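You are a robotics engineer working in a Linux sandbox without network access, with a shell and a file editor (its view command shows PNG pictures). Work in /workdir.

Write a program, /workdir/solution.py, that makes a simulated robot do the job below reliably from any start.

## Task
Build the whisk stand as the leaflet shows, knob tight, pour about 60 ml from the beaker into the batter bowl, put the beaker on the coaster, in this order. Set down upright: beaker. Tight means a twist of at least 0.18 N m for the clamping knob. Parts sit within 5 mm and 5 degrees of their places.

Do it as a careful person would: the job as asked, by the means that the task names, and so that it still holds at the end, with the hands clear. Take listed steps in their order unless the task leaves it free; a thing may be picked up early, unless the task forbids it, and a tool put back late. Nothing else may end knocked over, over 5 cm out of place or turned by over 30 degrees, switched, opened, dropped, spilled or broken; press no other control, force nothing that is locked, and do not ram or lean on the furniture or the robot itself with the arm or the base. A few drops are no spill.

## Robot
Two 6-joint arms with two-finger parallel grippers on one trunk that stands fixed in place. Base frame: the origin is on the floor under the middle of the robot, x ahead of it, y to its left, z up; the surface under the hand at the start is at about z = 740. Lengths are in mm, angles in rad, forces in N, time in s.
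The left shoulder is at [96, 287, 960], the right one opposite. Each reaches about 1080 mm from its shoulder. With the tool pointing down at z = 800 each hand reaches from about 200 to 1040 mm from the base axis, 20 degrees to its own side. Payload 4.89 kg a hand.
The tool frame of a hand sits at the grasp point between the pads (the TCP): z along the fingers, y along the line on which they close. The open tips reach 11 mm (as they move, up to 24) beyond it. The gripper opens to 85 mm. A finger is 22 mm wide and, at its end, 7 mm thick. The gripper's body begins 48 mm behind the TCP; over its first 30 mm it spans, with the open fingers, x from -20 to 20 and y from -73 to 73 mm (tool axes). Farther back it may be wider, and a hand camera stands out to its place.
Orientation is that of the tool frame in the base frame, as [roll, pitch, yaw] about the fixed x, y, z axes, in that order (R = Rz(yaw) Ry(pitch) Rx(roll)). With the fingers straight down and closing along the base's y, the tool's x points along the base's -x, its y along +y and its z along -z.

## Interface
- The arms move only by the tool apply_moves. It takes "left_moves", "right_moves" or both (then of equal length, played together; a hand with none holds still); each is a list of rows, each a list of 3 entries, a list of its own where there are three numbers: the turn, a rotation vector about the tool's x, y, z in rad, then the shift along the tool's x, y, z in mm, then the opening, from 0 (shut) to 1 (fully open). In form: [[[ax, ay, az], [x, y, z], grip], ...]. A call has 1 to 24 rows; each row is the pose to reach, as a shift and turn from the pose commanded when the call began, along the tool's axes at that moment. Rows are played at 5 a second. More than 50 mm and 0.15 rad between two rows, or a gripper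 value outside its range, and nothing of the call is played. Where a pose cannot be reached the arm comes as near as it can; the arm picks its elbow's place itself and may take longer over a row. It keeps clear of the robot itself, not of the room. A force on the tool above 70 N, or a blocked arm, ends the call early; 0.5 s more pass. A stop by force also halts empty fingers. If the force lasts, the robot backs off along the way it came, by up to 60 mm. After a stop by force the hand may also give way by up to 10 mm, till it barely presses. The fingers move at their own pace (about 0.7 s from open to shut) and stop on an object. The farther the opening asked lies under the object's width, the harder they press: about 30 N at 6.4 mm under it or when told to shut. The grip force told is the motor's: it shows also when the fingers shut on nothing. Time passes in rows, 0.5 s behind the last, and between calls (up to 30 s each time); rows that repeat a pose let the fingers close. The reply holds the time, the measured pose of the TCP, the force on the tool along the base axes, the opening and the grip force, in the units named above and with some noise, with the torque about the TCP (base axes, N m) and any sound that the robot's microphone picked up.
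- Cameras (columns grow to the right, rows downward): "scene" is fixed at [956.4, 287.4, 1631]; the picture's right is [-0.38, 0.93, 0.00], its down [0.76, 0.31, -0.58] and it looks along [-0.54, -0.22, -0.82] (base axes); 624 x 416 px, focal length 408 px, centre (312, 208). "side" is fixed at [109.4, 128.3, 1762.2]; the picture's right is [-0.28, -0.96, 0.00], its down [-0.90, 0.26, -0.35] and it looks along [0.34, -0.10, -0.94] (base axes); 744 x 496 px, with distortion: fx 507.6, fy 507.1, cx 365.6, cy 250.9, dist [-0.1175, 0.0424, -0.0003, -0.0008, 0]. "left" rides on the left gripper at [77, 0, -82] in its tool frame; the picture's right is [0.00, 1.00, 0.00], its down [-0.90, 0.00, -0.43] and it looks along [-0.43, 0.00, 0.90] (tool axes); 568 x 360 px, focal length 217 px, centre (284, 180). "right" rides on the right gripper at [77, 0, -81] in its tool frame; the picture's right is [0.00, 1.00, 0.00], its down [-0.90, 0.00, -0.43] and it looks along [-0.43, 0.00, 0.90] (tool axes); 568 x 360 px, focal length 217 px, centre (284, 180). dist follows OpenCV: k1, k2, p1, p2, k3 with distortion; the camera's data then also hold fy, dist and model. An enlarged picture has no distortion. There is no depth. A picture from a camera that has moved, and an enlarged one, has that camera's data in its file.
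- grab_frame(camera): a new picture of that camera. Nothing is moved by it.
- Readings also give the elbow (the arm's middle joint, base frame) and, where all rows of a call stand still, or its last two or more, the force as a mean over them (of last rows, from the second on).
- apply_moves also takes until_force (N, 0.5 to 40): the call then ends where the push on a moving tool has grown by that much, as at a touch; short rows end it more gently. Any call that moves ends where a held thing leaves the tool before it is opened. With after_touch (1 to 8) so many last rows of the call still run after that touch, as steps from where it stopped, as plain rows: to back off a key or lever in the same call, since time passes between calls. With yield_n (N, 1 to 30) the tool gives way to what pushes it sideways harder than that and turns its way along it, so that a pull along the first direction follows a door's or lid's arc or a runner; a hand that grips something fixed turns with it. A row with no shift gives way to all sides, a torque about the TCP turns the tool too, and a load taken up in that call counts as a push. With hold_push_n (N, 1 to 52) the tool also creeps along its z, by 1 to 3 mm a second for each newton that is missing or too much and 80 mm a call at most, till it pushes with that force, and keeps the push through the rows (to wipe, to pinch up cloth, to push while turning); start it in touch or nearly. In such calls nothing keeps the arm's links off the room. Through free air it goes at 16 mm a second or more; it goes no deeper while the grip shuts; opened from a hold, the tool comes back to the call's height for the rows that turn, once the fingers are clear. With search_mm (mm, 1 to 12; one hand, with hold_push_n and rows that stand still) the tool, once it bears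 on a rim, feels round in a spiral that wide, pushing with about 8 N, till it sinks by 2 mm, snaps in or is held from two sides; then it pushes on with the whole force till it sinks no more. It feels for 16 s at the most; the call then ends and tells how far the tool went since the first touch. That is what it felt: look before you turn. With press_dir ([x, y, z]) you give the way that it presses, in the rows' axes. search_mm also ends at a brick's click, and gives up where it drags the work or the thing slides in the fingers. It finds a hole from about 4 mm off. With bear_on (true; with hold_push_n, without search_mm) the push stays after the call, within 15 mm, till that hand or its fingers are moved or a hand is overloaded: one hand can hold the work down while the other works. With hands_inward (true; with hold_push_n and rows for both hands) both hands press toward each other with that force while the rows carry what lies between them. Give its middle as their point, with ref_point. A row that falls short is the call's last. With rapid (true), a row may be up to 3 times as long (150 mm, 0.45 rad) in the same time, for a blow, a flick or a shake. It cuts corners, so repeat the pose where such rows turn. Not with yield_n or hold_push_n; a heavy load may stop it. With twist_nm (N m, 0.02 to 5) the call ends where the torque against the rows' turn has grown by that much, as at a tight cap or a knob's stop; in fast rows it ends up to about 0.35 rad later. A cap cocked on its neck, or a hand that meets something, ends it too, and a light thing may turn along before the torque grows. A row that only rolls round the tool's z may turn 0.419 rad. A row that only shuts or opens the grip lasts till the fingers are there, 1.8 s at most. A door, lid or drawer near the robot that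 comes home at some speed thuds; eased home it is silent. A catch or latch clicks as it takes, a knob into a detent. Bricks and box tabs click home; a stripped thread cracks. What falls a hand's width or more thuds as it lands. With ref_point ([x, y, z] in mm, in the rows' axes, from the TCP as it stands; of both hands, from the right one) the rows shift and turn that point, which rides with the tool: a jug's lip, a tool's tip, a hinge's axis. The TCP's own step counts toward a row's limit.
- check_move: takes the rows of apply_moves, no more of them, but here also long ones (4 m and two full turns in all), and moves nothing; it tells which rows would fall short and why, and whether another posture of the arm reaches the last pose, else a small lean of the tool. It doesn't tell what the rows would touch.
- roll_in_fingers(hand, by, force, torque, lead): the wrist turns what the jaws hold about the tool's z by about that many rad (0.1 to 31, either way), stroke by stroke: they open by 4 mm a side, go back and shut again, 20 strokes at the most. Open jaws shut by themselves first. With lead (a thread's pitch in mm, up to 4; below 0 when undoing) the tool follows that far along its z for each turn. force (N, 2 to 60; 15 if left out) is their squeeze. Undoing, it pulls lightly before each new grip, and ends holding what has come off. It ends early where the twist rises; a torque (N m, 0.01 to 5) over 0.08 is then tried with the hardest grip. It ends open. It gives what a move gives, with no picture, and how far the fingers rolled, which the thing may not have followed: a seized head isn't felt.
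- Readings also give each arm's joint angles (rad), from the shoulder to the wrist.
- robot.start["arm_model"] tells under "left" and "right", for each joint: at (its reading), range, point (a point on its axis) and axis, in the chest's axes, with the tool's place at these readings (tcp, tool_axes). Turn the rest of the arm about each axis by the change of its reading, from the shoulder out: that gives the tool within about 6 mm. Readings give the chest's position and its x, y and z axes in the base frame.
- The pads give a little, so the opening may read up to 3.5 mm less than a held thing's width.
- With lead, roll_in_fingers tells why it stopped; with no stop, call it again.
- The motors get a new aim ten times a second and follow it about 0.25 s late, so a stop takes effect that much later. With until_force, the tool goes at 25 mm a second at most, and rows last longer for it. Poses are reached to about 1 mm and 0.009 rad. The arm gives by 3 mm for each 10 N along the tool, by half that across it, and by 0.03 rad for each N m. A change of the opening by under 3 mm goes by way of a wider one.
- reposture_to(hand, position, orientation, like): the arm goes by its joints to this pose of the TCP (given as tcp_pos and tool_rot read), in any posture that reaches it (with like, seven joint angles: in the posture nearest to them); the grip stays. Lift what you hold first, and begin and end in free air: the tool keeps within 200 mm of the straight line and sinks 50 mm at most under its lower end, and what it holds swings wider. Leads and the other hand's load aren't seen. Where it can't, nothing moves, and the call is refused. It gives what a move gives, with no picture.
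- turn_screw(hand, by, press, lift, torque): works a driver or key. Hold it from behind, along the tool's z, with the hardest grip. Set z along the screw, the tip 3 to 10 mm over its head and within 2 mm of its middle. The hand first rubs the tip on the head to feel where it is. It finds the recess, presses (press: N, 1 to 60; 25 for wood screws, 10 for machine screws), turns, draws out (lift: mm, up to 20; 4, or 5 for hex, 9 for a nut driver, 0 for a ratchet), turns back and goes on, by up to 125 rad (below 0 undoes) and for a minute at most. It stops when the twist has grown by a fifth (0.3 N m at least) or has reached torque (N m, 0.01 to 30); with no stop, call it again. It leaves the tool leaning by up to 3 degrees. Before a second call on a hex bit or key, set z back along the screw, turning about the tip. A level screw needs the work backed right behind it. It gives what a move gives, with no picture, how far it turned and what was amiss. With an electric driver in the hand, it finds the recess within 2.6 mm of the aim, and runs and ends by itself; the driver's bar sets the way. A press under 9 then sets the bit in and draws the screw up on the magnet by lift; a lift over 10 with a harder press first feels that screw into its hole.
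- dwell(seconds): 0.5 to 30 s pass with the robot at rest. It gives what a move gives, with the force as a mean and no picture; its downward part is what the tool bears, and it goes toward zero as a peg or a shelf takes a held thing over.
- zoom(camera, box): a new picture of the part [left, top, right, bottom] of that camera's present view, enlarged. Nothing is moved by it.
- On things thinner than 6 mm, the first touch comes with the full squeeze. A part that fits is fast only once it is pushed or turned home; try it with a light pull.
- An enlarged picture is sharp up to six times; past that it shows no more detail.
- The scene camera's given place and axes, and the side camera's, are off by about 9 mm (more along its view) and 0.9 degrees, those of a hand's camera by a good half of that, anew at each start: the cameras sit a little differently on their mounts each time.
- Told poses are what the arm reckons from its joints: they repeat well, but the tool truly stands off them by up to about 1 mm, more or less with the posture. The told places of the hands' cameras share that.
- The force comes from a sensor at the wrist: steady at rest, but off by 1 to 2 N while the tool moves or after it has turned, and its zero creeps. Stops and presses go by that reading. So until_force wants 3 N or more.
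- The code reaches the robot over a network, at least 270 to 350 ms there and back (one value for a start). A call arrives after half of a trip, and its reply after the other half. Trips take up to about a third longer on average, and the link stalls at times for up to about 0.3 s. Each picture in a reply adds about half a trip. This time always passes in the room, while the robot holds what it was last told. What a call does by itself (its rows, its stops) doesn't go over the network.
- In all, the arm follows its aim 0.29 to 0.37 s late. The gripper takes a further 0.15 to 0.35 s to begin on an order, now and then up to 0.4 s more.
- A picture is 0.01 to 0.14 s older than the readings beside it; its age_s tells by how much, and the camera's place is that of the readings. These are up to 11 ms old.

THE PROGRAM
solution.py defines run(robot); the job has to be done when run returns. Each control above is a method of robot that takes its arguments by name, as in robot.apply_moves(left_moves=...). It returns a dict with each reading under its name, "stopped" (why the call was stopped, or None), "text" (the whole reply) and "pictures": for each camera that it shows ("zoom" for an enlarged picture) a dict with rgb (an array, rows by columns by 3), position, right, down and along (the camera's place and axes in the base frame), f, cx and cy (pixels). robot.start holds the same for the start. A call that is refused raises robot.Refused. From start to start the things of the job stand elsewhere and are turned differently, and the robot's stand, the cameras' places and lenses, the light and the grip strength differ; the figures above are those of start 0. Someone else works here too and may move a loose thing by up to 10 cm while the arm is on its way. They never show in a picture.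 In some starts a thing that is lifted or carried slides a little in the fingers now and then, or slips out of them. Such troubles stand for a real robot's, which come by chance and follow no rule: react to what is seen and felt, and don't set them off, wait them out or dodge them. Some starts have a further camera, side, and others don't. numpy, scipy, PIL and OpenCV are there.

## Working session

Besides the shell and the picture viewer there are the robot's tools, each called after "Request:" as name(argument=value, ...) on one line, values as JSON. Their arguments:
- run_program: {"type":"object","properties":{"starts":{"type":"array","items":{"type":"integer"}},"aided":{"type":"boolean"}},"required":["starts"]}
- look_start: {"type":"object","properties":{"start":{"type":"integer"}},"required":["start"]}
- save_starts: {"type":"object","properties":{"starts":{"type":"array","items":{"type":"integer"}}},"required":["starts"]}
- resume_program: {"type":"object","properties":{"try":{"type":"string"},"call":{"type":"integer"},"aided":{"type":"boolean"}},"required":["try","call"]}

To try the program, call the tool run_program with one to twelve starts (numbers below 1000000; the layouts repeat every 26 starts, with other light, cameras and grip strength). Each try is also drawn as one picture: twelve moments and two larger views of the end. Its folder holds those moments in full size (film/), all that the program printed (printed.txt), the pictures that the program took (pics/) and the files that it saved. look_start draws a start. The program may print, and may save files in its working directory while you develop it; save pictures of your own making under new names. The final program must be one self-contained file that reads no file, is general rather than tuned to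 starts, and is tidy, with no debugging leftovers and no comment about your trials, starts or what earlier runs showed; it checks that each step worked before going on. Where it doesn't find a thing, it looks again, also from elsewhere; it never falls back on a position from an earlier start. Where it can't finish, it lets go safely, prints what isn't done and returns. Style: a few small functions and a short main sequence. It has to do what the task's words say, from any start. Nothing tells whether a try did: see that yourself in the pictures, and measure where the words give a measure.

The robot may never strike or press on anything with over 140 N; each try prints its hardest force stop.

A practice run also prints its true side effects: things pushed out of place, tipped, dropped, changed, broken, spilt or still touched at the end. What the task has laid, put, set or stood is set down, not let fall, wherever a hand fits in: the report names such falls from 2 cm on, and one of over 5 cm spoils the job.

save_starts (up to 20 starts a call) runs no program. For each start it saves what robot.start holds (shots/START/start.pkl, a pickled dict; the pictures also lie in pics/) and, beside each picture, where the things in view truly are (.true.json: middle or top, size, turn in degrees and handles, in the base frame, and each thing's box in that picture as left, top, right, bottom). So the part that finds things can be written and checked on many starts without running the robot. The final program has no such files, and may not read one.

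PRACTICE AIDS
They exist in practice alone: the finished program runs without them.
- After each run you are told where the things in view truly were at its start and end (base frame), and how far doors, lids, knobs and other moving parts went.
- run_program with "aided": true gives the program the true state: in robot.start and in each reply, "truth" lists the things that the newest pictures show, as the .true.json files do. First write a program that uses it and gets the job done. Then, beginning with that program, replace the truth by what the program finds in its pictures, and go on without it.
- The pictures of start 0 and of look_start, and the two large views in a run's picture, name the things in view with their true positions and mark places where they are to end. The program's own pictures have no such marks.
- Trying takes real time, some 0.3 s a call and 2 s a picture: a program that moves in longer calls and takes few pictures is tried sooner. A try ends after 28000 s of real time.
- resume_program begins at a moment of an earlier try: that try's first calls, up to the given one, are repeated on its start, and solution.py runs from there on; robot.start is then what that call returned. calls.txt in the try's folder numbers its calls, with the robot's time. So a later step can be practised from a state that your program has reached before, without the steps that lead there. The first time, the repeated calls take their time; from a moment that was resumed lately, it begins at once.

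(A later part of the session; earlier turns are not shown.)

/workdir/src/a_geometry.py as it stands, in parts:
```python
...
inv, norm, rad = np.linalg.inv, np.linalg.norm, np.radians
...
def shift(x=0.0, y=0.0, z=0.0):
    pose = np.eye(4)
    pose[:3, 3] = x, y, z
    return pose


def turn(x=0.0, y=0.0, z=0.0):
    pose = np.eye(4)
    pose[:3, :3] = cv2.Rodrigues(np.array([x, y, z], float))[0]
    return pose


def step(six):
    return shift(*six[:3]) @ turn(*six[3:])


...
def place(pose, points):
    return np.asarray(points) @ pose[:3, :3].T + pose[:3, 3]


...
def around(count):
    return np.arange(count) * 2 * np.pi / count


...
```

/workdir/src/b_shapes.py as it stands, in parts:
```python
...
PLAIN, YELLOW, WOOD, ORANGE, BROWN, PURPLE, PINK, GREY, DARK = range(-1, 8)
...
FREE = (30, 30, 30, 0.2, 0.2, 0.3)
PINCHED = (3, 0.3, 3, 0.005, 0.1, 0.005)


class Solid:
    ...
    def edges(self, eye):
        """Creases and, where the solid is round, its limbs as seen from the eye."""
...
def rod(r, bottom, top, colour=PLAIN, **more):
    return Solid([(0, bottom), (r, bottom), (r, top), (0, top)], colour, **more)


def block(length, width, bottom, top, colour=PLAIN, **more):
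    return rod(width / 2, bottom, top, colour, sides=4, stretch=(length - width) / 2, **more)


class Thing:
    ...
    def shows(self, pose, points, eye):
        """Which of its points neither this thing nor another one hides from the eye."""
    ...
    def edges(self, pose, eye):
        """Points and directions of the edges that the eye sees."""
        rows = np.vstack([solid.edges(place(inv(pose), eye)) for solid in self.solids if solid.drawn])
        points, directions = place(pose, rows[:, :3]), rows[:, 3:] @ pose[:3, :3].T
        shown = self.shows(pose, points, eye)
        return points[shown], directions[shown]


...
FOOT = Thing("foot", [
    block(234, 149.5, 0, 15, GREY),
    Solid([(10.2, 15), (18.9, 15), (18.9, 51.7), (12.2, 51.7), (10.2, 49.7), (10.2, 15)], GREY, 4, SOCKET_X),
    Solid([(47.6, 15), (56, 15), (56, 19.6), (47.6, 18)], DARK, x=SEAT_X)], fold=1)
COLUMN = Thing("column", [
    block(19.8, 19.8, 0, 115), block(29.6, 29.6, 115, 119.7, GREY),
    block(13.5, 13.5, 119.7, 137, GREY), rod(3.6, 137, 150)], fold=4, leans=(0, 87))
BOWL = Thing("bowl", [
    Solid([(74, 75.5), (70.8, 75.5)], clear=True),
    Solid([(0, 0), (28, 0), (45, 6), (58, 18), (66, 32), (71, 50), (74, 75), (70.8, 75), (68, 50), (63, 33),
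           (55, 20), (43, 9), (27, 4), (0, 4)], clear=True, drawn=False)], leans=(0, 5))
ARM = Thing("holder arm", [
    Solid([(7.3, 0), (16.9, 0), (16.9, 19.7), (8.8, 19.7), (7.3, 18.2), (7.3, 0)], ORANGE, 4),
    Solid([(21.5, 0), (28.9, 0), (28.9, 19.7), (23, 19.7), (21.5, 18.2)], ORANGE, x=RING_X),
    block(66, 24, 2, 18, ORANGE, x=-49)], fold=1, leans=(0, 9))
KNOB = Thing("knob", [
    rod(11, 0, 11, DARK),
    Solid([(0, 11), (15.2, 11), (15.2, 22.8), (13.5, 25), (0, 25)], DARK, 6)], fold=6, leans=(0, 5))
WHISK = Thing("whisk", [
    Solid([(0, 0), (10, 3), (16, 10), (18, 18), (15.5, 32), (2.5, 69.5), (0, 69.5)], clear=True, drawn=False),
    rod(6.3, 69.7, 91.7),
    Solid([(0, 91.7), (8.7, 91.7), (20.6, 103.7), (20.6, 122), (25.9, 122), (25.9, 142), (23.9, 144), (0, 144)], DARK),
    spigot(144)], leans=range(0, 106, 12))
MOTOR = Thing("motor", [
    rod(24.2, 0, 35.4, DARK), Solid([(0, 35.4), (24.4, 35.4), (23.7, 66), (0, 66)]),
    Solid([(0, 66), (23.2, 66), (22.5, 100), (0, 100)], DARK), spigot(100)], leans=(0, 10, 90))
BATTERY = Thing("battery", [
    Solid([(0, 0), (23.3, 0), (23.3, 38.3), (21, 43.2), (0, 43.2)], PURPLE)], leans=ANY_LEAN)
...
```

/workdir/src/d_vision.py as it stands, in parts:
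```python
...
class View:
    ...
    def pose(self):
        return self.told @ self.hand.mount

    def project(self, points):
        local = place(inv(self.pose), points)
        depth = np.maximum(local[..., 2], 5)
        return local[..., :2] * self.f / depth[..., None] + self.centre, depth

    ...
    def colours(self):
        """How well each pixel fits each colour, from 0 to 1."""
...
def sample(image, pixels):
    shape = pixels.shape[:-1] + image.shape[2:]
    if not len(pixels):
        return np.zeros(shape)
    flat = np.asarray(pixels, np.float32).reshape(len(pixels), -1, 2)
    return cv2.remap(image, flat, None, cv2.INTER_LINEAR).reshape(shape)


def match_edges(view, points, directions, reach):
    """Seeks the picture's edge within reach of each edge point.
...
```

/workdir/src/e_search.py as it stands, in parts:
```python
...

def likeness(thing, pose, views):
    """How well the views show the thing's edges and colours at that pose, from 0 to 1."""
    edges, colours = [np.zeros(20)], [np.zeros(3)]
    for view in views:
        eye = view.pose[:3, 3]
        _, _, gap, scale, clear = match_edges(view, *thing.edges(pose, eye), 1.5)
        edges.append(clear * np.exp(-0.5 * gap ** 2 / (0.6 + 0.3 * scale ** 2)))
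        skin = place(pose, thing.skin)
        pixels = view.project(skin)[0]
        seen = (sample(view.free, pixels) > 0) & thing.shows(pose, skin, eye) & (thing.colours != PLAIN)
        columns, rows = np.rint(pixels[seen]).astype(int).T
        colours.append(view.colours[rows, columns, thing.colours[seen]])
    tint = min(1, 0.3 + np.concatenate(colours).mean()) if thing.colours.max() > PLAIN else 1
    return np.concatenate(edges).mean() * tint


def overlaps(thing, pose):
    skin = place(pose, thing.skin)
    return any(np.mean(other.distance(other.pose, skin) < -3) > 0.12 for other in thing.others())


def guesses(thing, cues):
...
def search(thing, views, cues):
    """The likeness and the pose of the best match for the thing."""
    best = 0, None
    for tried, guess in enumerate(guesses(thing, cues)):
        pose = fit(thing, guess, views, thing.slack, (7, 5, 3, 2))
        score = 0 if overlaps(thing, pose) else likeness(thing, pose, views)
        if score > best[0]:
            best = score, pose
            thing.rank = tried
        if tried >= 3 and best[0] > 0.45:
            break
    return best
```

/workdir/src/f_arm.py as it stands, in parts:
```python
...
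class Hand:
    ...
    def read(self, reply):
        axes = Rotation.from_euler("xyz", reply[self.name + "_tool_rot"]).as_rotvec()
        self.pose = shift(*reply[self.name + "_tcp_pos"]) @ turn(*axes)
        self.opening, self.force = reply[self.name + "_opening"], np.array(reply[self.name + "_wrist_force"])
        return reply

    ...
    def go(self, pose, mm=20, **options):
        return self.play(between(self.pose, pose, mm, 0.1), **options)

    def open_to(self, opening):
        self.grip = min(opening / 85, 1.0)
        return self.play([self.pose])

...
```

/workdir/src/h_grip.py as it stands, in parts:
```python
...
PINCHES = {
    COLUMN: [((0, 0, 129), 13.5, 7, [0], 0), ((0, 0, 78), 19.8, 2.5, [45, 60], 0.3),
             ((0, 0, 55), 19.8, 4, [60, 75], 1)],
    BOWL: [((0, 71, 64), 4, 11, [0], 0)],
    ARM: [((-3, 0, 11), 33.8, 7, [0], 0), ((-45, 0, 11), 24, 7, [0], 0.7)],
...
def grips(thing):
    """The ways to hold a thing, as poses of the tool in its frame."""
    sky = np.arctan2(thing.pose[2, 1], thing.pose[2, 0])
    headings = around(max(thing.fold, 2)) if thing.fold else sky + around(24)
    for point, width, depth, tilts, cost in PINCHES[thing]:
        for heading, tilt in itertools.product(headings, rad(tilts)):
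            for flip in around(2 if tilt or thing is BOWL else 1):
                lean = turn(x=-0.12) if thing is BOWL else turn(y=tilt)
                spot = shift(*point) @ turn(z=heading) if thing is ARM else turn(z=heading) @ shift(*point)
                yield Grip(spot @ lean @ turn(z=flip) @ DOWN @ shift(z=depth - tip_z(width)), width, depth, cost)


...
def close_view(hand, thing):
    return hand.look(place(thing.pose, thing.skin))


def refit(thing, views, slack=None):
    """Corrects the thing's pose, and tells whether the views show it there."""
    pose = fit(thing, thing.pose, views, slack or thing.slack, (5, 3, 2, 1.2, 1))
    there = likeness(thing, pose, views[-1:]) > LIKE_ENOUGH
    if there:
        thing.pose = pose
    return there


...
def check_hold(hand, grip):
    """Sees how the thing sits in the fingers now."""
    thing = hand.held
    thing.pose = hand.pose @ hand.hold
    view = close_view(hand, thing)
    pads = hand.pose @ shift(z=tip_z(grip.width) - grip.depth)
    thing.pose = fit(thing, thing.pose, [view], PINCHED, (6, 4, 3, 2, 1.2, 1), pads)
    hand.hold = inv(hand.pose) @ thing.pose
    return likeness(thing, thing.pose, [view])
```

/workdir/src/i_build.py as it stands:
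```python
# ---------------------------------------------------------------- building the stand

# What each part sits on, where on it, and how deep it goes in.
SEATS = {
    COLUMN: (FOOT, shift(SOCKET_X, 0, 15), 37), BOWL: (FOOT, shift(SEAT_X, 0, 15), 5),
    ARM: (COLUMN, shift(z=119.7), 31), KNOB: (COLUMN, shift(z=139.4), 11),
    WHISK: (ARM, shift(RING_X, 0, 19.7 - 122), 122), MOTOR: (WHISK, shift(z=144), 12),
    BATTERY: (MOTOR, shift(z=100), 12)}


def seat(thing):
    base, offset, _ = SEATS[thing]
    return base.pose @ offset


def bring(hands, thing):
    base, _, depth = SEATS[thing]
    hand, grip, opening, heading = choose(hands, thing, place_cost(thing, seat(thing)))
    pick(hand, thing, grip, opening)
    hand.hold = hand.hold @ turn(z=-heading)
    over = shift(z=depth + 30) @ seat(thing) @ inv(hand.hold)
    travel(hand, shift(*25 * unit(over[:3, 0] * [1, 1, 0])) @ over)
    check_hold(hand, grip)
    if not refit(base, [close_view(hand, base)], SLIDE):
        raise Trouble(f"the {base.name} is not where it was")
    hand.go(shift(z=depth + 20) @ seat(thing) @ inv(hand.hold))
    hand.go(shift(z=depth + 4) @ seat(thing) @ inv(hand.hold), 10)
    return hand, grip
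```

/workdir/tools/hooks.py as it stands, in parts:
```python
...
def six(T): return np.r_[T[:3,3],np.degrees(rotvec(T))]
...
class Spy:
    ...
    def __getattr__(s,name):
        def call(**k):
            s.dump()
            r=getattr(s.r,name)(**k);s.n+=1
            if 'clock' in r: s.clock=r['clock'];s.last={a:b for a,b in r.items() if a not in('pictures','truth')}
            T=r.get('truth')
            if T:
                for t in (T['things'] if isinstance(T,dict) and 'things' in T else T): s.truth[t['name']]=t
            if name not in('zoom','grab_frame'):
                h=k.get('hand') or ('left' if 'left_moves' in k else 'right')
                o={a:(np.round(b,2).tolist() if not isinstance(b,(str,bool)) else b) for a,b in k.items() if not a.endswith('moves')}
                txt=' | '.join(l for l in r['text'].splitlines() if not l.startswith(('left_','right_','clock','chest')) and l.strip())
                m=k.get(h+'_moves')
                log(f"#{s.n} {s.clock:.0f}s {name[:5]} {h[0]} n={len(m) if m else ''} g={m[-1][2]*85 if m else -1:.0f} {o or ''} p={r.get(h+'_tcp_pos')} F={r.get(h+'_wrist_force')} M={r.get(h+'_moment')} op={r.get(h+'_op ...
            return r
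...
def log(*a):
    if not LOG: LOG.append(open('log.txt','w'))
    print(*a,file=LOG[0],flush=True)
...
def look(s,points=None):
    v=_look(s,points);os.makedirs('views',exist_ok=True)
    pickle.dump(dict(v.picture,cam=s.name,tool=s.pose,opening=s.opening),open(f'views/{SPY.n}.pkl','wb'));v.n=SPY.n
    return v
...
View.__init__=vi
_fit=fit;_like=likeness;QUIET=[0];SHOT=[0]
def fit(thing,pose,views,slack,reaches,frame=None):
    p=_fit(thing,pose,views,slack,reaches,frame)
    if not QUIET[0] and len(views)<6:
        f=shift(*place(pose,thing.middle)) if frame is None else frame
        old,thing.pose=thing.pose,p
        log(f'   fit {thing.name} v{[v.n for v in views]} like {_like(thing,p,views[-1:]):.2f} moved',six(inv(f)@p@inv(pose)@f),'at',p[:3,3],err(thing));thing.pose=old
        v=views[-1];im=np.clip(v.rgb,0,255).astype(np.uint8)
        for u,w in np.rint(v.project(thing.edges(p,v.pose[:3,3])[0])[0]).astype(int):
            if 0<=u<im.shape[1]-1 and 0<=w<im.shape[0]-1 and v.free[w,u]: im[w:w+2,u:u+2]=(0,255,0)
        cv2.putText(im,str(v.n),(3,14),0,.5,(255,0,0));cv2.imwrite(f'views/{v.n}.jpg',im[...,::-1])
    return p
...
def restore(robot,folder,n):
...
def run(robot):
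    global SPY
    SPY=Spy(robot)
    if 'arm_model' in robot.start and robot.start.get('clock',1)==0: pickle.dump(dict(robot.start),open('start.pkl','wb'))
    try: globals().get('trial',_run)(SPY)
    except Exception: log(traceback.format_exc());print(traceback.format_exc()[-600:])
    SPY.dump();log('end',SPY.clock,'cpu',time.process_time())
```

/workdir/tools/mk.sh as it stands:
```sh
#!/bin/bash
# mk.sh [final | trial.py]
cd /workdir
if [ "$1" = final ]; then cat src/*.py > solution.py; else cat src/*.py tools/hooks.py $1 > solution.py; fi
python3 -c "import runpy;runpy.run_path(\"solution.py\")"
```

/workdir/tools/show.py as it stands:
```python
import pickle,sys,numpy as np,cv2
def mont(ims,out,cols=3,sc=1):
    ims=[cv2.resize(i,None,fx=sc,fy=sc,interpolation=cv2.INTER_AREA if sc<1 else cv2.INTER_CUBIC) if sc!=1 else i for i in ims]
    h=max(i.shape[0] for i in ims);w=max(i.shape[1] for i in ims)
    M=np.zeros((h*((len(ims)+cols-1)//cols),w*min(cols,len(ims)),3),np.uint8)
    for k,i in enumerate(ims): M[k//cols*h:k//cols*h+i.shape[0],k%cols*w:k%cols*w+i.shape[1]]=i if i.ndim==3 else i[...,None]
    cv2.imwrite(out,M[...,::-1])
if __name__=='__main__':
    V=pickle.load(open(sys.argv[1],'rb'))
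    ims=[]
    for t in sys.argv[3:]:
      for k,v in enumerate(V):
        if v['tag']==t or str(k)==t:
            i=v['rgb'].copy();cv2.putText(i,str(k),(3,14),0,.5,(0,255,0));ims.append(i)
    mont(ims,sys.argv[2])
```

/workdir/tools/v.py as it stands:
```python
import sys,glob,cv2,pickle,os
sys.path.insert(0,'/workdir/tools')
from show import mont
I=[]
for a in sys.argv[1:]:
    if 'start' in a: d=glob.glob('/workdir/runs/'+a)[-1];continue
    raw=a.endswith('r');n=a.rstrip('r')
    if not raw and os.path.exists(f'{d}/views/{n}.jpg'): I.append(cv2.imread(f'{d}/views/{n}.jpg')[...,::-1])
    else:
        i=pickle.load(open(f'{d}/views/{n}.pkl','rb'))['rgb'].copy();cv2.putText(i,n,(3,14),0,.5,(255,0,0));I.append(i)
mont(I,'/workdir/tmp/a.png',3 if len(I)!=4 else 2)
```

View /workdir/tmp/a.png

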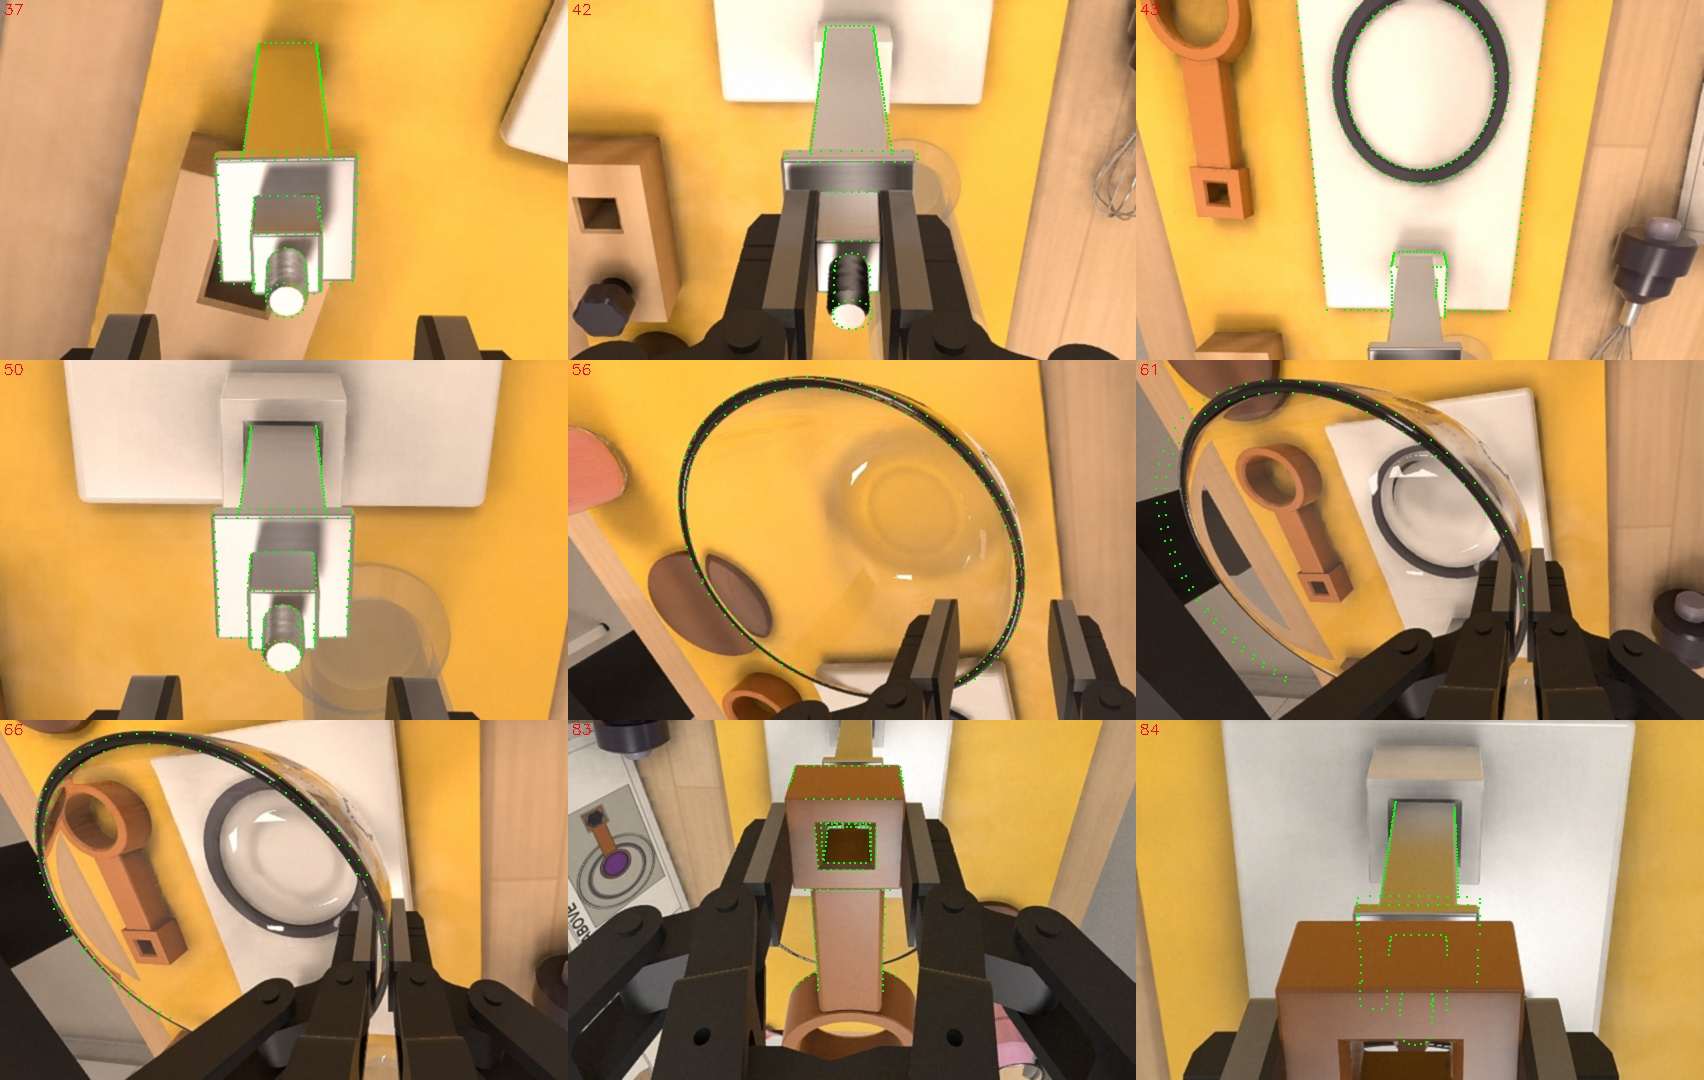

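```bash
cd /workdir && python3 - <<'EOF'
def sub(p,*pairs):
    s=open(p).read()
    for a,b in zip(pairs[::2],pairs[1::2]):
        assert a in s,(p,a)
        s=s.replace(a,b)
    open(p,'w').write(s)
import inspect
open('tools/ed.py','w').write('''def sub(p,*pairs):
    s=open(p).read()
    for a,b in zip(pairs[::2],pairs[1::2]):
        assert a in s,(p,a)
        s=s.replace(a,b)
    open(p,'w').write(s)
''')
sub('src/b_shapes.py',
'block(234, 149.5, 0, 15, GREY)','block(234.6, 149.7, 0, 16, GREY)',
'[(10.2, 15), (18.9, 15), (18.9, 51.7), (12.2, 51.7), (10.2, 49.7), (10.2, 15)]','[(10.3, 16), (19, 16), (19, 52), (12.3, 52), (10.3, 50), (10.3, 16)]',
'[(47.6, 15), (56, 15), (56, 19.6), (47.6, 18)]','[(48, 16), (56, 16), (56, 20), (48, 19)]',
'block(19.8, 19.8, 0, 115), block(29.6, 29.6, 115, 119.7, GREY)','block(20, 20, 0, 115), block(30, 30, 115, 120, GREY)',
'block(13.5, 13.5, 119.7, 137, GREY), rod(3.6, 137, 150)','block(14, 14, 120, 138, GREY), rod(3.8, 138, 150)',
'[(7.3, 0), (16.9, 0), (16.9, 19.7), (8.8, 19.7), (7.3, 18.2), (7.3, 0)]','[(7.3, 0), (17, 0), (17, 20), (8.8, 20), (7.3, 18.5), (7.3, 0)]',
'[(21.5, 0), (28.9, 0), (28.9, 19.7), (23, 19.7), (21.5, 18.2)]','[(21.5, 0), (29, 0), (29, 20), (23, 20), (21.5, 18.5)]')
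sub('src/h_grip.py','129), 13.5, 7','129), 14, 7','19.8','20','33.8','34','turn(x=-0.12)','turn(x=-0.18)','(0, 71, 64), 4, 11','(0, 70.5, 64), 4.4, 11',
'    thing.pose = fit(thing, thing.pose, [view], PINCHED,','    thing.pose = fit(thing, thing.pose, [view], RIM_HELD if thing is BOWL else PINCHED,')
sub('src/b_shapes.py','PINCHED = (3, 0.3, 3, 0.005, 0.1, 0.005)','PINCHED = (3, 0.3, 3, 0.005, 0.1, 0.005)\nRIM_HELD = (1, 1, 3, 0.05, 0.1, 0.03)')
sub('src/i_build.py','0, 15), 37','0, 16), 36','SEAT_X, 0, 15','SEAT_X, 0, 16','119.7), 31','120), 30','139.4), 11','140), 10','19.7 - 122','20 - 122','shift(*25 * unit','shift(*-45 * unit')
sub('tools/hooks.py',"('left_','right_','clock','chest')","('left_','right_','clock','chest','left joints','right joints')")
EOF
cat > tmp/e1.py <<'EOF'
def trial(robot):
    hands=restore(robot,'009_start0',69)
    COLUMN.pose=seat(COLUMN);COLUMN.pose[2,3]=764.2
    for thing in (ARM,):
        hand,grip=bring(hands,thing)
        hand.go(shift(z=-4)@seat(thing)@inv(hand.hold),5,until_force=10)
        log('left',six(inv(seat(thing))@hand.pose@hand.hold))
        check_hold(hand,grip)
        if (thing.pose-seat(thing))[2,3]>6: return
        hand.open_to(grip.width+18);hand.held=None;thing.pose=seat(thing)
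        hand.go(shift(z=50)@hand.pose)
        refit(thing,[close_view(hand,thing)],FREE)
    thing=KNOB;hand,grip=bring(hands,KNOB)
    hand.go(shift(z=-4)@seat(thing)@inv(hand.hold),2,until_force=6)
    log('left',six(inv(seat(thing))@hand.pose@hand.hold))
    check_hold(hand,grip)
    for k in range(4):
        r=hand.read(robot.roll_in_fingers(hand=hand.name,by=25,lead=1.25,torque=0.3))
        log('left',six(inv(seat(thing))@hand.pose@hand.hold),r['stopped'],[k for k in r if not k.startswith(('left_','right_'))])
        hand.look()
        if r['stopped']:break
EOF
tools/mk.sh tmp/e1.py
```

```text
(no output)
```

Request:
resume_program(try="009_start0", call=69, aided=true)

```text
start 0: the program ran to its end; ended at 259 s after 31 calls; force stops 0; side effects: none; picture: runs/010_start0/film.png
truly, at the start (base frame, mm): whisk stand foot middle [558.0, 61.0, 774.0], turned -89.0 degrees; steel column middle [406.0, -58.0, 823.0], turned 108.0 degrees; batter bowl middle [590.0, 293.0, 787.0], turned -114.0 degrees; holder arm middle [418.0, 92.0, 758.0], turned -92.0 degrees; geared whisk middle [734.0, -56.0, 763.0], turned 178.0 degrees; clamping knob middle [412.0, -182.0, 797.0], turned -89.0 degrees; blender motor middle [418.0, -277.0, 804.0], turned -54.0 degrees; battery pack middle [534.0, -321.0, 767.0], turned -155.0 degrees; beaker middle [386.0, 346.0, 791.0], turned 73.0 degrees; coaster middle [415.0, 237.0, 753.0], turned -89.0 degrees; whisk holder middle [595.0, -121.0, 813.0], turned -89.0 degrees; column rest middle [411.0, -149.0, 766.0], turned -89.0 degrees; tea towel middle [685.0, 547.0, 761.0], its own corners [[803.0, 566.0, 741.0], [676.0, 620.0, 741.0], [618.0, 479.0, 741.0], [644.0, 436.0, 741.0]],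 22% lying open; yellow backdrop board middle [518.0, 63.0, 744.0], turned -89.0 degrees
truly, at the end (base frame, mm): whisk stand foot middle [558.0, 61.0, 775.0], turned -89.0 degrees; steel column middle [559.0, -26.0, 840.0], turned 91.0 degrees; batter bowl middle [562.0, 102.0, 802.0], turned -113.0 degrees; holder arm middle [558.0, 35.0, 891.0], turned -89.0 degrees; geared whisk middle [734.0, -56.0, 763.0], turned 178.0 degrees; clamping knob middle [412.0, -182.0, 797.0], turned -89.0 degrees; blender motor middle [418.0, -277.0, 804.0], turned -54.0 degrees; battery pack middle [534.0, -321.0, 767.0], turned -155.0 degrees; beaker middle [386.0, 346.0, 791.0], turned 73.0 degrees; coaster middle [415.0, 237.0, 753.0], turned -89.0 degrees; column rest middle [411.0, -148.0, 766.0], turned -89.0 degrees; whisk holder middle [596.0, -121.0, 813.0], turned -89.0 degrees; yellow backdrop board middle [518.0, 63.0, 745.0], turned -89.0 degrees
)(SPY)
         ~~~~~~~~~~~~~~~~~~~~~~~~~~~^^^^^
  File "solution.py", line 1084, in trial
    thing=KNOB;hand,grip=bring(hands,KNOB)
                         ~~~~~^^^^^^^^^^^^
  File "solution.py", line 1039, in g
    try: r=f(*a,**k)
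           ~^^^^^^^^
  File "solution.py", line 962, in bring
    pick(hand, thing, grip, opening)
    ~~~~^^^^^^^^^^^^^^^^^^^^^^^^^^^^
  File "solution.py", line 1039, in g
    try: r=f(*a,**k)
           ~^^^^^^^^
  File "solution.py", line 922, in pick
    raise Trouble(f"the {thing.name} is not where it was")
<run_path>.Trouble: the knob is not where it was
```

```bash
cd /workdir; cut -c1-560 runs/010*/log.txt | tail -n +9 | grep -v "^      " | head -90
```

```text
   fit holder arm v[74, 76, 78] like 0.63 moved [-0.2   0.1  -0.1   0.02  0.01  0.1 ] at [414.62  32.02 749.37] err [-0.87  0.09  0.19] tilt 0.4/0 yaw -92.3/-92.0
#79 214s apply r n=4 g=60 {'until_force': 8} p=[415.1, 35.1, 776.2] F=[-0.2, 0.2, 0.4] M=[-0.02, -0.04, 0.01] op=59.9 
#80 216s apply r n=2 g=0  p=[415.1, 35.1, 776.2] F=[-0.2, 0.1, 0.3] M=[-0.03, -0.04, 0.0] op=34.0 
#81 218s apply r n=4 g=0  p=[415.0, 34.9, 806.6] F=[0.4, -0.1, -0.8] M=[-0.03, 0.06, -0.01] op=34.0 
>> pick ['right', 'holder arm'] cpu 0.8 
#82 221s apply r n=10 g=0  p=[558.6, 22.2, 971.4] F=[-0.5, -0.1, -0.5] M=[-0.02, -0.07, -0.01] op=34.0 
   fit holder arm v[83] like 0.61 moved [-0.78  0.1   1.37  0.04 -0.49 -0.03] at [558.47  19.99 943.17] err [-0.3   1.99 -0.44] tilt 0.4/0 yaw -88.3/-88.0
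   fit column v[84] like 0.55 moved [-1.91  0.97 -0.    0.    0.    0.42] at [558.57 -25.33 764.2 ] err [-0.43  0.67  0.2 ] tilt 0.0/0 yaw -87.9/92.0
#85 224s apply r n=4 g=0  p=[558.7, -22.9, 962.6] F=[0.1, 0.7, -0.9] M=[-0.14, 0.01, -0.01] op=34.0 
#86 226s apply r n=3 g=0  p=[558.9, -23.1, 945.9] F=[-0.2, 0.5, -0.3] M=[-0.12, -0.02, -0.01] op=34.0 
>> bring ['holder arm'] cpu 1.4 
#87 228s apply r n=9 g=0 {'until_force': 10} p=[558.8, -21.7, 911.4] F=[-0.2, -0.5, 5.5] M=[-0.03, 0.13, 0.01] op=34.0 
left [-1.24  0.24 -1.02  0.04  0.03  0.12]
   fit holder arm v[88] like 0.53 moved [-0.03  0.13  0.    0.02  0.15  0.01] at [558.63 -24.09 883.19] err [-0.7   1.99  0.07] tilt 0.1/0 yaw -87.8/-88.0
#89 232s apply r n=2 g=52  p=[558.8, -21.7, 911.5] F=[0.3, -0.3, 0.3] M=[0.04, 0.03, -0.01] op=52.5 
#90 233s apply r n=4 g=52  p=[558.6, -22.3, 958.7] F=[0.2, -0.2, -0.8] M=[0.02, 0.04, -0.01] op=52.5 
   fit holder arm v[91] like 0.66 moved [ 0.9   1.85 -3.59 -3.27  0.03 -1.18] at [558.22 -23.98 884.05] err [-0.74  1.58 -0.39] tilt 3.3/3 yaw -89.1/-89.0
>> choose ['knob'] cpu 0.1 left grip [  0.     0.    33.9  155.88  90.     0.  ] w 30 open 56 posture [ -0.85 685.03 101.65   0.     0.01  -0.7 ] plan 2.0943951023931953
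#92 240s apply r n=24 g=52  p=[403.9, -599.4, 1148.7] F=[-0.5, -2.2, 2.2] M=[0.27, -0.06, 0.05] op=52.5 
#93 242s apply r n=3 g=52  p=[407.4, -600.2, 1148.6] F=[-0.9, -2.6, 2.5] M=[0.31, -0.11, 0.04] op=52.5 
#94 248s apply l n=24 g=85  p=[513.7, 51.2, 977.1] F=[-0.8, 0.5, 0.4] M=[-0.07, -0.1, -0.03] op=85.1 
#95 252s apply l n=11 g=85  p=[331.3, -184.1, 910.4] F=[-0.8, 0.0, 0.3] M=[-0.01, -0.1, 0.01] op=85.1 
#97 255s apply l n=8 g=85  p=[491.2, -181.0, 909.4] F=[-0.8, -0.2, -0.3] M=[0.02, -0.1, 0.01] op=85.1 
   fit knob v[96, 98] like 0.35 moved [-0.32  0.25 -0.72 -0.42  0.59 -0.08] at [ 410.91 -181.89  785.15] err [-1.16  0.18  0.65] tilt 0.2/0 yaw 30.7/-89.0
#99 258s apply l n=6 g=56  p=[411.2, -181.9, 864.7] F=[-0.3, -0.2, 0.1] M=[0.04, -0.04, 0.0] op=56.2 
   fit knob v[96, 98, 100] like 0.18 moved [0.06 0.1  0.01 0.13 0.27 0.33] at [ 410.91 -181.76  785.17] err [-1.1   0.28  0.67] tilt 0.4/0 yaw 31.0/-89.0
!! pick the knob is not where it was
!! bring the knob is not where it was
Traceback (most recent call last):
  File "solution.py", line 1069, in run
    try: globals().get('trial',_run)(SPY)
  File "solution.py", line 1084, in trial
    thing=KNOB;hand,grip=bring(hands,KNOB)
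  File "solution.py", line 1039, in g
    try: r=f(*a,**k)
  File "solution.py", line 962, in bring
    pick(hand, thing, grip, opening)
    ~~~~^^^^^^^^^^^^^^^^^^^^^^^^^^^^
  File "solution.py", line 1039, in g
    try: r=f(*a,**k)
  File "solution.py", line 922, in pick
    raise Trouble(f"the {thing.name} is not where it was")
<run_path>.Trouble: the knob is not where it was

end 258.1 cpu 3.203170844
```

```bash
cd /workdir && python3 tools/v.py 010_start0 84 91 96 98 100 100r
```

```text
(no output)
```

View /workdir/tmp/a.png

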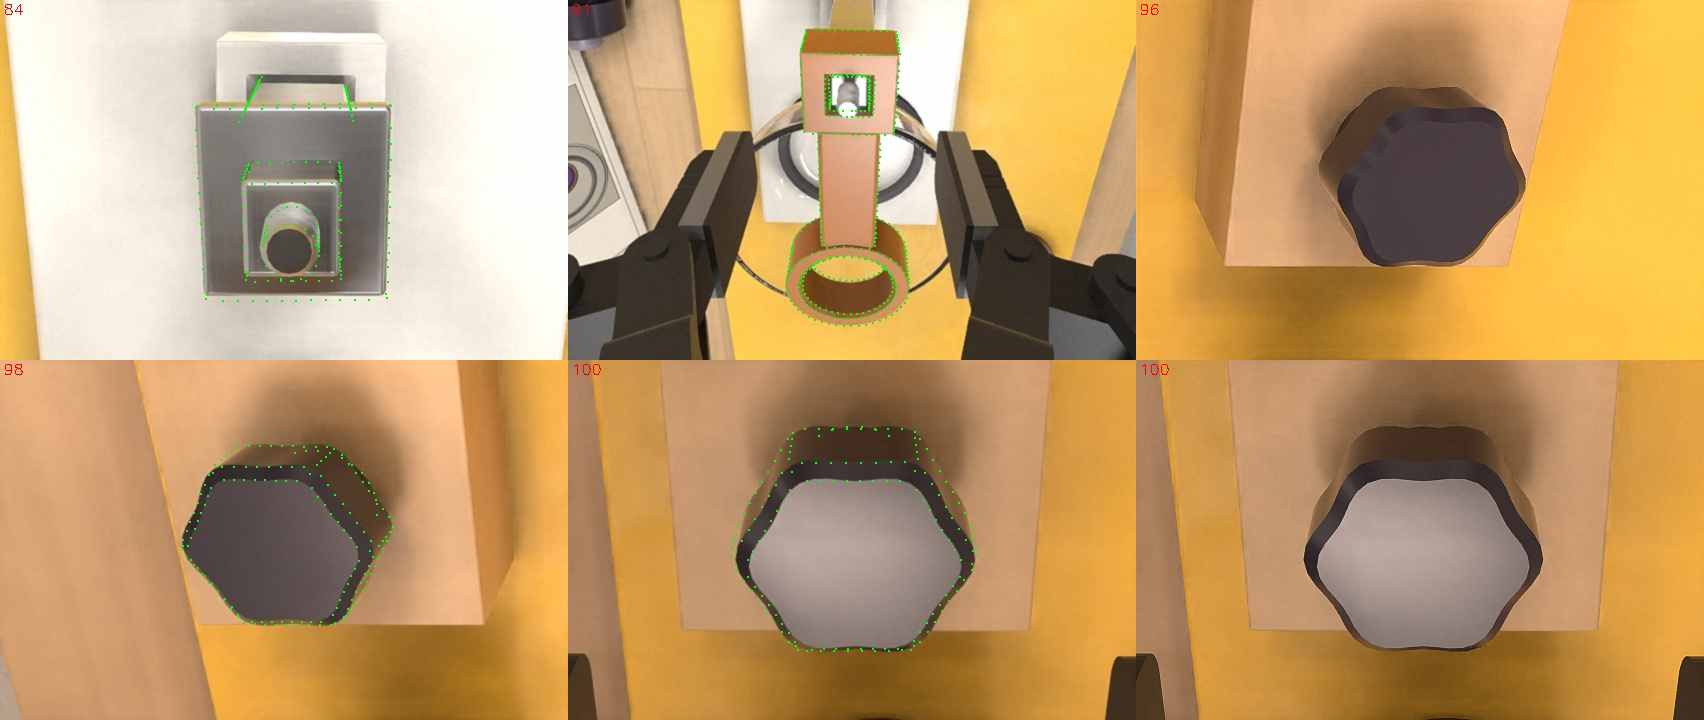

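```bash
cd /workdir && python3 - <<'EOF'
exec(open('tools/ed.py').read())
s=open('src/e_search.py').read()
a,b=s.index('def likeness'),s.index('def overlaps')
s=s[:a]+'''def likeness(thing, pose, views):
    """How well the views show the thing's edges at that pose, from 0 to 1."""
    scores = [np.zeros(20)]
    for view in views:
        _, _, gap, scale, clear = match_edges(view, *thing.edges(pose, view.pose[:3, 3]), 1.5)
        scores.append(clear * np.exp(-0.5 * gap ** 2 / (0.2 + 0.4 * scale ** 2)))
    return np.concatenate(scores).mean()


def tint(thing, pose, views):
    """How well the views show the thing's colours at that pose, from 0.3 to 1."""
    skin, scores = place(pose, thing.skin), [np.zeros(3)]
    for view in views:
        pixels = view.project(skin)[0]
        seen = (sample(view.free, pixels) > 0) & thing.shows(pose, skin, view.pose[:3, 3]) & (thing.colours != PLAIN)
        columns, rows = np.rint(pixels[seen]).astype(int).T
        scores.append(view.colours[rows, columns, thing.colours[seen]])
    return min(1, 0.3 + np.concatenate(scores).mean()) if thing.colours.max() > PLAIN else 1


'''+s[b:]
s=s.replace("else likeness(thing, pose, views)","else likeness(thing, pose, views) * tint(thing, pose, views)")
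open('src/e_search.py','w').write(s)
sub('src/h_grip.py','''    pose = fit(thing, thing.pose, views, slack or thing.slack, (5, 3, 2, 1.2, 1))
''','''    pose = best_fit(thing, views, slack or thing.slack, shift(*thing.centre))
''','''def refit(''','''def best_fit(thing, views, slack, frame):
    """The best of several fits that begin a little off the thing's pose."""
    nudges = np.diag(np.minimum(slack, [2, 2, 2, 0, 0.05, 0]))
    nudges = [0 * nudges[0]] + [sign * nudge for nudge in nudges if nudge.max() > 0.04 for sign in (-1, 1)]
    starts = [frame @ step(nudge) @ inv(frame) @ thing.pose for nudge in nudges]
    poses = [fit(thing, start, views, slack, (3, 2, 1.2, 0.8), frame) for start in starts]
    poses.append(fit(thing, thing.pose, views, slack, (12, 9, 6, 4, 3, 2, 1.2, 0.8), frame))
    return max(poses, key=lambda pose: likeness(thing, pose, views))


def refit(''',
'fit(thing, thing.pose, [view], RIM_HELD if thing is BOWL else PINCHED, (6, 4, 3, 2, 1.2, 1), pads)','best_fit(thing, [view], RIM_HELD if thing is BOWL else PINCHED, pads)',
'around(max(thing.fold, 2)) if','around(max(thing.fold, 2)) + (thing is KNOB) * np.pi / 2 if')
sub('tools/hooks.py','_fit=fit;','_fit=best_fit;','''def fit(thing,pose,views,slack,reaches,frame=None):
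    p=_fit(thing,pose,views,slack,reaches,frame)''','''def best_fit(thing,views,slack,frame):
    p=_fit(thing,views,slack,frame);pose=thing.pose''',"print(traceback.format_exc()[-600:])","print(traceback.format_exc()[-150:])")
EOF
cat > tmp/e1.py <<'EOF'
def trial(robot):
    hands=restore(robot,'010_start0',91)
    thing=KNOB;hand,grip=bring(hands[1:],KNOB)
    hand.go(shift(z=-4)@seat(thing)@inv(hand.hold),2,until_force=6)
    log('left',six(inv(seat(thing))@hand.pose@hand.hold))
    check_hold(hand,grip)
    for k in range(4):
        r=hand.read(robot.roll_in_fingers(hand=hand.name,by=25,lead=1.25,torque=0.3))
        log('left',six(inv(seat(thing))@hand.pose@hand.hold),r['stopped'],[k for k in r if not k.startswith(('left_','right_'))])
        hand.look()
        if r['stopped']:break
    hand.open_to(grip.width+18);hand.held=None;thing.pose=seat(thing)
    hand.go(shift(z=50)@hand.pose)
    refit(ARM,[close_view(hand,ARM)],FREE)
    refit(thing,[close_view(hand,thing)],FREE)
    for thing in (WHISK,MOTOR,BATTERY):
        hand,grip=bring(hands,thing)
        hand.go(shift(z=-12)@seat(thing)@inv(hand.hold),5 if thing is WHISK else 2,until_force=10 if thing is WHISK else 30)
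        log('left',six(inv(seat(thing))@hand.pose@hand.hold))
        check_hold(hand,grip)
        if (thing.pose-seat(thing))[2,3]>6: return
        hand.open_to(grip.width+18);hand.held=None
        hand.go(shift(z=50)@hand.pose)
        refit(thing,[close_view(hand,thing)],FREE)
EOF
tools/mk.sh tmp/e1.py; tail -3 runs/010_start0/calls.txt
```

```text
98 255.2 s zoom
99 258.1 s apply_moves
100 258.5 s zoom
```

Request:
resume_program(try="010_start0", call=91, aided=true)

```text
start 0: the program ran to its end; ended at 481 s after 39 calls; force stops 0; side effects: batter whisk is still touched; picture: runs/011_start0/film.png
truly, at the start (base frame, mm): whisk stand foot middle [558.0, 61.0, 774.0], turned -89.0 degrees; steel column middle [406.0, -58.0, 823.0], turned 108.0 degrees; batter bowl middle [590.0, 293.0, 787.0], turned -114.0 degrees; holder arm middle [418.0, 92.0, 758.0], turned -92.0 degrees; geared whisk middle [734.0, -56.0, 763.0], turned 178.0 degrees; clamping knob middle [412.0, -182.0, 797.0], turned -89.0 degrees; blender motor middle [418.0, -277.0, 804.0], turned -54.0 degrees; battery pack middle [534.0, -321.0, 767.0], turned -155.0 degrees; beaker middle [386.0, 346.0, 791.0], turned 73.0 degrees; coaster middle [415.0, 237.0, 753.0], turned -89.0 degrees; whisk holder middle [595.0, -121.0, 813.0], turned -89.0 degrees; column rest middle [411.0, -149.0, 766.0], turned -89.0 degrees; tea towel middle [685.0, 547.0, 761.0], its own corners [[803.0, 566.0, 741.0], [676.0, 620.0, 741.0], [618.0, 479.0, 741.0], [644.0, 436.0, 741.0]], 22% lying open; yellow backdrop board middle [518.0, 63.0, 744.0], turned -89.0 degrees
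truly, at the end (base frame, mm): whisk stand foot middle [558.0, 61.0, 774.0], turned -89.0 degrees; steel column middle [559.0, -26.0, 839.0], turned 91.0 degrees; batter bowl middle [561.0, 102.0, 802.0], turned -113.0 degrees; holder arm middle [558.0, 35.0, 893.0], turned -89.0 degrees; geared whisk middle [600.0, 94.0, 1010.0], turned 120.0 degrees; clamping knob middle [559.0, -25.0, 916.0], turned 2.0 degrees; blender motor middle [418.0, -277.0, 804.0], turned -54.0 degrees; battery pack middle [534.0, -321.0, 767.0], turned -155.0 degrees; beaker middle [386.0, 346.0, 791.0], turned 73.0 degrees; coaster middle [415.0, 237.0, 753.0], turned -89.0 degrees; yellow backdrop board middle [518.0, 63.0, 744.0], turned -89.0 degrees; whisk holder middle [596.0, -121.0, 813.0], turned -89.0 degrees; whisk stand leaflet middle [833.0, 222.0, 873.0], turned -84.0 degrees; column rest middle [411.0, -148.0, 766.0], turned -89.0 degrees
le "solution.py", line 982, in bring
    raise Trouble(f"the {base.name} is not where it was")
<run_path>.Trouble: the holder arm is not where it was
```

```bash
cd /workdir; cut -c1-660 runs/011*/log.txt | grep -v "^      " | grep -v "g=85  p" | head -90
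```

```text
>> choose ['knob'] cpu 0.1 right grip [  0.     0.    33.9  173.87  46.59   0.  ] w 30 open 56 posture [  0.27 398.63 101.65  -0.01   0.01  -2.35] plan 4.1887902047863905
   fit knob v[94, 96] like 0.36 moved [-0.53  0.96 -0.5  -0.61  0.54  0.11] at [ 410.71 -181.22  785.38] err [-1.37  0.88  0.88] tilt 0.1/0 yaw 30.9/-89.0
#97 251s apply r n=6 g=56  p=[412.1, -181.1, 864.5] F=[-0.5, -5.2, 6.4] M=[0.61, -0.05, 0.12] op=56.2 
   fit knob v[94, 96, 98] like 0.34 moved [ 0.03 -0.01 -0.06  0.09  0.09  0.15] at [ 410.72 -181.22  785.31] err [-1.33  0.87  0.81] tilt 0.1/0 yaw 31.0/-89.0
#99 255s apply r n=4 g=56 {'until_force': 8} p=[410.2, -181.5, 819.0] F=[-0.1, 0.2, 0.3] M=[-0.03, -0.01, 0.0] op=56.2 
#100 257s apply r n=2 g=0  p=[410.2, -181.5, 819.0] F=[0.0, 0.0, 0.7] M=[-0.01, -0.02, 0.0] op=32.9 
#101 259s apply r n=4 g=0  p=[409.6, -181.6, 849.4] F=[-0.1, -0.8, -0.9] M=[0.11, -0.02, -0.01] op=32.9 
>> pick ['right', 'knob'] cpu 1.1 
#102 264s apply r n=24 g=0  p=[604.0, -23.1, 977.5] F=[0.4, 2.6, -4.1] M=[-0.3, 0.06, -0.07] op=32.9 
   fit knob v[103] like 0.36 moved [ 1.26 -0.43  0.27  0.01 -0.23  0.  ] at [602.41 -23.89 943.54] err [-0.54  0.2   1.04] tilt 0.5/0 yaw -87.9/32.0
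   fit column v[104] like 0.36 moved [-0.45  0.75  0.    0.    0.   -3.68] at [558.12 -24.57 764.2 ] err [-0.88  0.43  0.2 ] tilt 0.0/1 yaw -91.6/91.0
#105 268s apply r n=4 g=0  p=[560.1, -23.8, 968.0] F=[0.3, 2.2, -4.0] M=[-0.24, 0.03, -0.07] op=32.9 
#106 269s apply r n=3 g=0  p=[559.4, -24.0, 952.3] F=[0.4, 2.7, -3.2] M=[-0.32, 0.05, -0.05] op=32.9 
>> bring ['knob'] cpu 1.6 
#107 272s apply r n=11 g=0 {'until_force': 6} p=[559.9, -24.2, 945.7] F=[-0.5, -0.4, 1.3] M=[-0.01, -0.1, 0.0] op=32.9 stopped in row 7 (right hand): the force on the tool changed by as much as was asked; the commanded pose now lies on the row's line, as far along as the tool got
left [ 0.22 -0.16  7.55 -0.23 -0.25 -0.42]
   fit knob v[108] like 0.33 moved [ 0.34 -0.08 -0.4  -0.   -0.41 -0.01] at [557.74 -24.87 912.14] err [-1.18  0.19  1.64] tilt 0.3/0 yaw -92.0/28.0
#109 340s roll_ r n= g=-1 {'hand': 'right', 'by': 25, 'lead': 1.25, 'torque': 0.3} p=[559.0, -25.4, 942.8] F=[-0.4, -2.9, 2.9] M=[0.34, -0.05, 0.06] op=50.0 fingers rolled: 17.802 | strokes: 7
left [  -1.05    1.69    5.02    0.9    -0.05 -119.58] None ['stopped', 'text', 'clock', 'chest position', 'chest axes', 'fingers rolled', 'strokes', 'truth', 'pictures']
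#111 409s roll_ r n= g=-1 {'hand': 'right', 'by': 25, 'lead': 1.25, 'torque': 0.3} p=[556.9, -24.1, 940.7] F=[-0.1, -2.9, 2.8] M=[0.34, 0.01, 0.06] op=48.8 fingers rolled: 15.708 | strokes: 6
left [  -2.15   -0.53    2.91    1.07   -0.34 -119.46] None ['stopped', 'text', 'clock', 'chest position', 'chest axes', 'fingers rolled', 'strokes', 'truth', 'pictures']
#113 448s roll_ r n= g=-1 {'hand': 'right', 'by': 25, 'lead': 1.25, 'torque': 0.3} p=[557.4, -23.9, 940.9] F=[0.1, 0.0, -0.8] M=[0.01, 0.0, -0.02] op=48.8 fingers rolled: 4.416 | strokes: 4 | stopped: the twist at the wrist rose to the torque asked for
left [-0.16 -2.53  3.11  0.67  0.48  5.1 ] the twist at the wrist rose to the torque asked for ['stopped', 'text', 'clock', 'chest position', 'chest axes', 'fingers rolled', 'strokes', 'truth', 'pictures']
#115 450s apply r n=2 g=48  p=[557.4, -23.9, 940.9] F=[0.2, -0.1, -0.9] M=[0.02, 0.02, -0.02] op=48.8 
#116 452s apply r n=4 g=48  p=[557.4, -23.8, 991.5] F=[0.0, 0.0, -1.0] M=[0.0, -0.01, -0.02] op=48.8 
   fit holder arm v[117] like 0.70 moved [ 0.09 -1.33  1.8   3.09  0.47  0.19] at [558.45 -24.86 882.59] err [-0.65  0.26 -0.6 ] tilt 0.6/1 yaw -88.9/-89.0
   fit knob v[118] like 0.09 moved [-6.04 -0.15 10.31 -4.64  1.88 -2.02] at [551.65 -25.73 914.56] err [-6.8   0.27 11.01] tilt 5.0/1 yaw -93.5/2.0
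>> choose ['whisk'] cpu 0.3 right grip [  3.52  13.23 143.9  104.16  80.1  -60.14] w 51.8 open 60.8 posture [  0.55 809.46  33.5    0.06  -0.51   0.89] plan 3.665191429188092
   fit whisk v[120, 122] like 0.54 moved [-0.02  2.3  -0.83 -0.15 -0.01  0.34] at [ 730.27 -131.91  757.  ] err [-1.11  1.81 -0.  ] tilt 85.6/86 yaw 178.1/178.0
#123 466s apply r n=8 g=61  p=[732.1, 10.7, 826.7] F=[1.7, 2.3, -2.7] M=[-0.39, 0.11, -0.25] op=60.7 
   fit whisk v[120, 122, 124] like 0.55 moved [ 0.01  0.19 -0.3   0.32 -0.01  0.03] at [ 730.33 -131.69  756.26] err [-1.09  2.   -0.3 ] tilt 85.3/86 yaw 178.1/178.0
#125 470s apply r n=4 g=61 {'until_force': 8} p=[731.7, 10.5, 781.3] F=[0.0, -0.6, 0.1] M=[0.09, 0.0, 0.02] op=60.7 
#126 472s apply r n=2 g=0  p=[731.7, 10.6, 781.4] F=[0.2, -0.9, -0.4] M=[0.06, 0.0, 0.01] op=51.4 
#127 474s apply r n=4 g=0  p=[731.6, 10.4, 811.2] F=[0.5, -0.8, -1.6] M=[0.08, 0.04, -0.02] op=51.4 
>> pick ['right', 'whisk'] cpu 1.2 
#128 480s apply r n=23 g=0  p=[586.1, 91.6, 1076.5] F=[-2.2, -5.1, 0.4] M=[0.31, -0.01, 0.56] op=51.1 
   fit whisk v[129] like 0.67 moved [ 0.26 -0.16  0.29  0.08  0.81 -0.14] at [596.93  94.11 932.23] err [-1.61  0.78  0.21] tilt 1.2/1 yaw -88.8/120.0
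   fit holder arm v[130] like 0.00 moved [ 0.  0.  0. -0.  0.  0.] at [558.45 -24.86 882.59] err [-0.65  0.26 -0.6 ] tilt 0.6/1 yaw -88.9/-89.0
!! bring the holder arm is not where it was
Traceback (most recent call last):
  File "solution.py", line 1083, in run
    try: globals().get('trial',_run)(SPY)
  File "solution.py", line 1102, in trial
    hand,grip=bring(hands,thing)
  File "solution.py", line 1053, in g
    try: r=f(*a,**k)
  File "solution.py", line 982, in bring
    raise Trouble(f"the {base.name} is not where it was")
<run_path>.Trouble: the holder arm is not where it was

end 479.9 cpu 4.984109849
```

```bash
cd /workdir && python3 tools/v.py 011_start0 103 104 110 117 118 122 124 129 130
```

```text
(no output)
```

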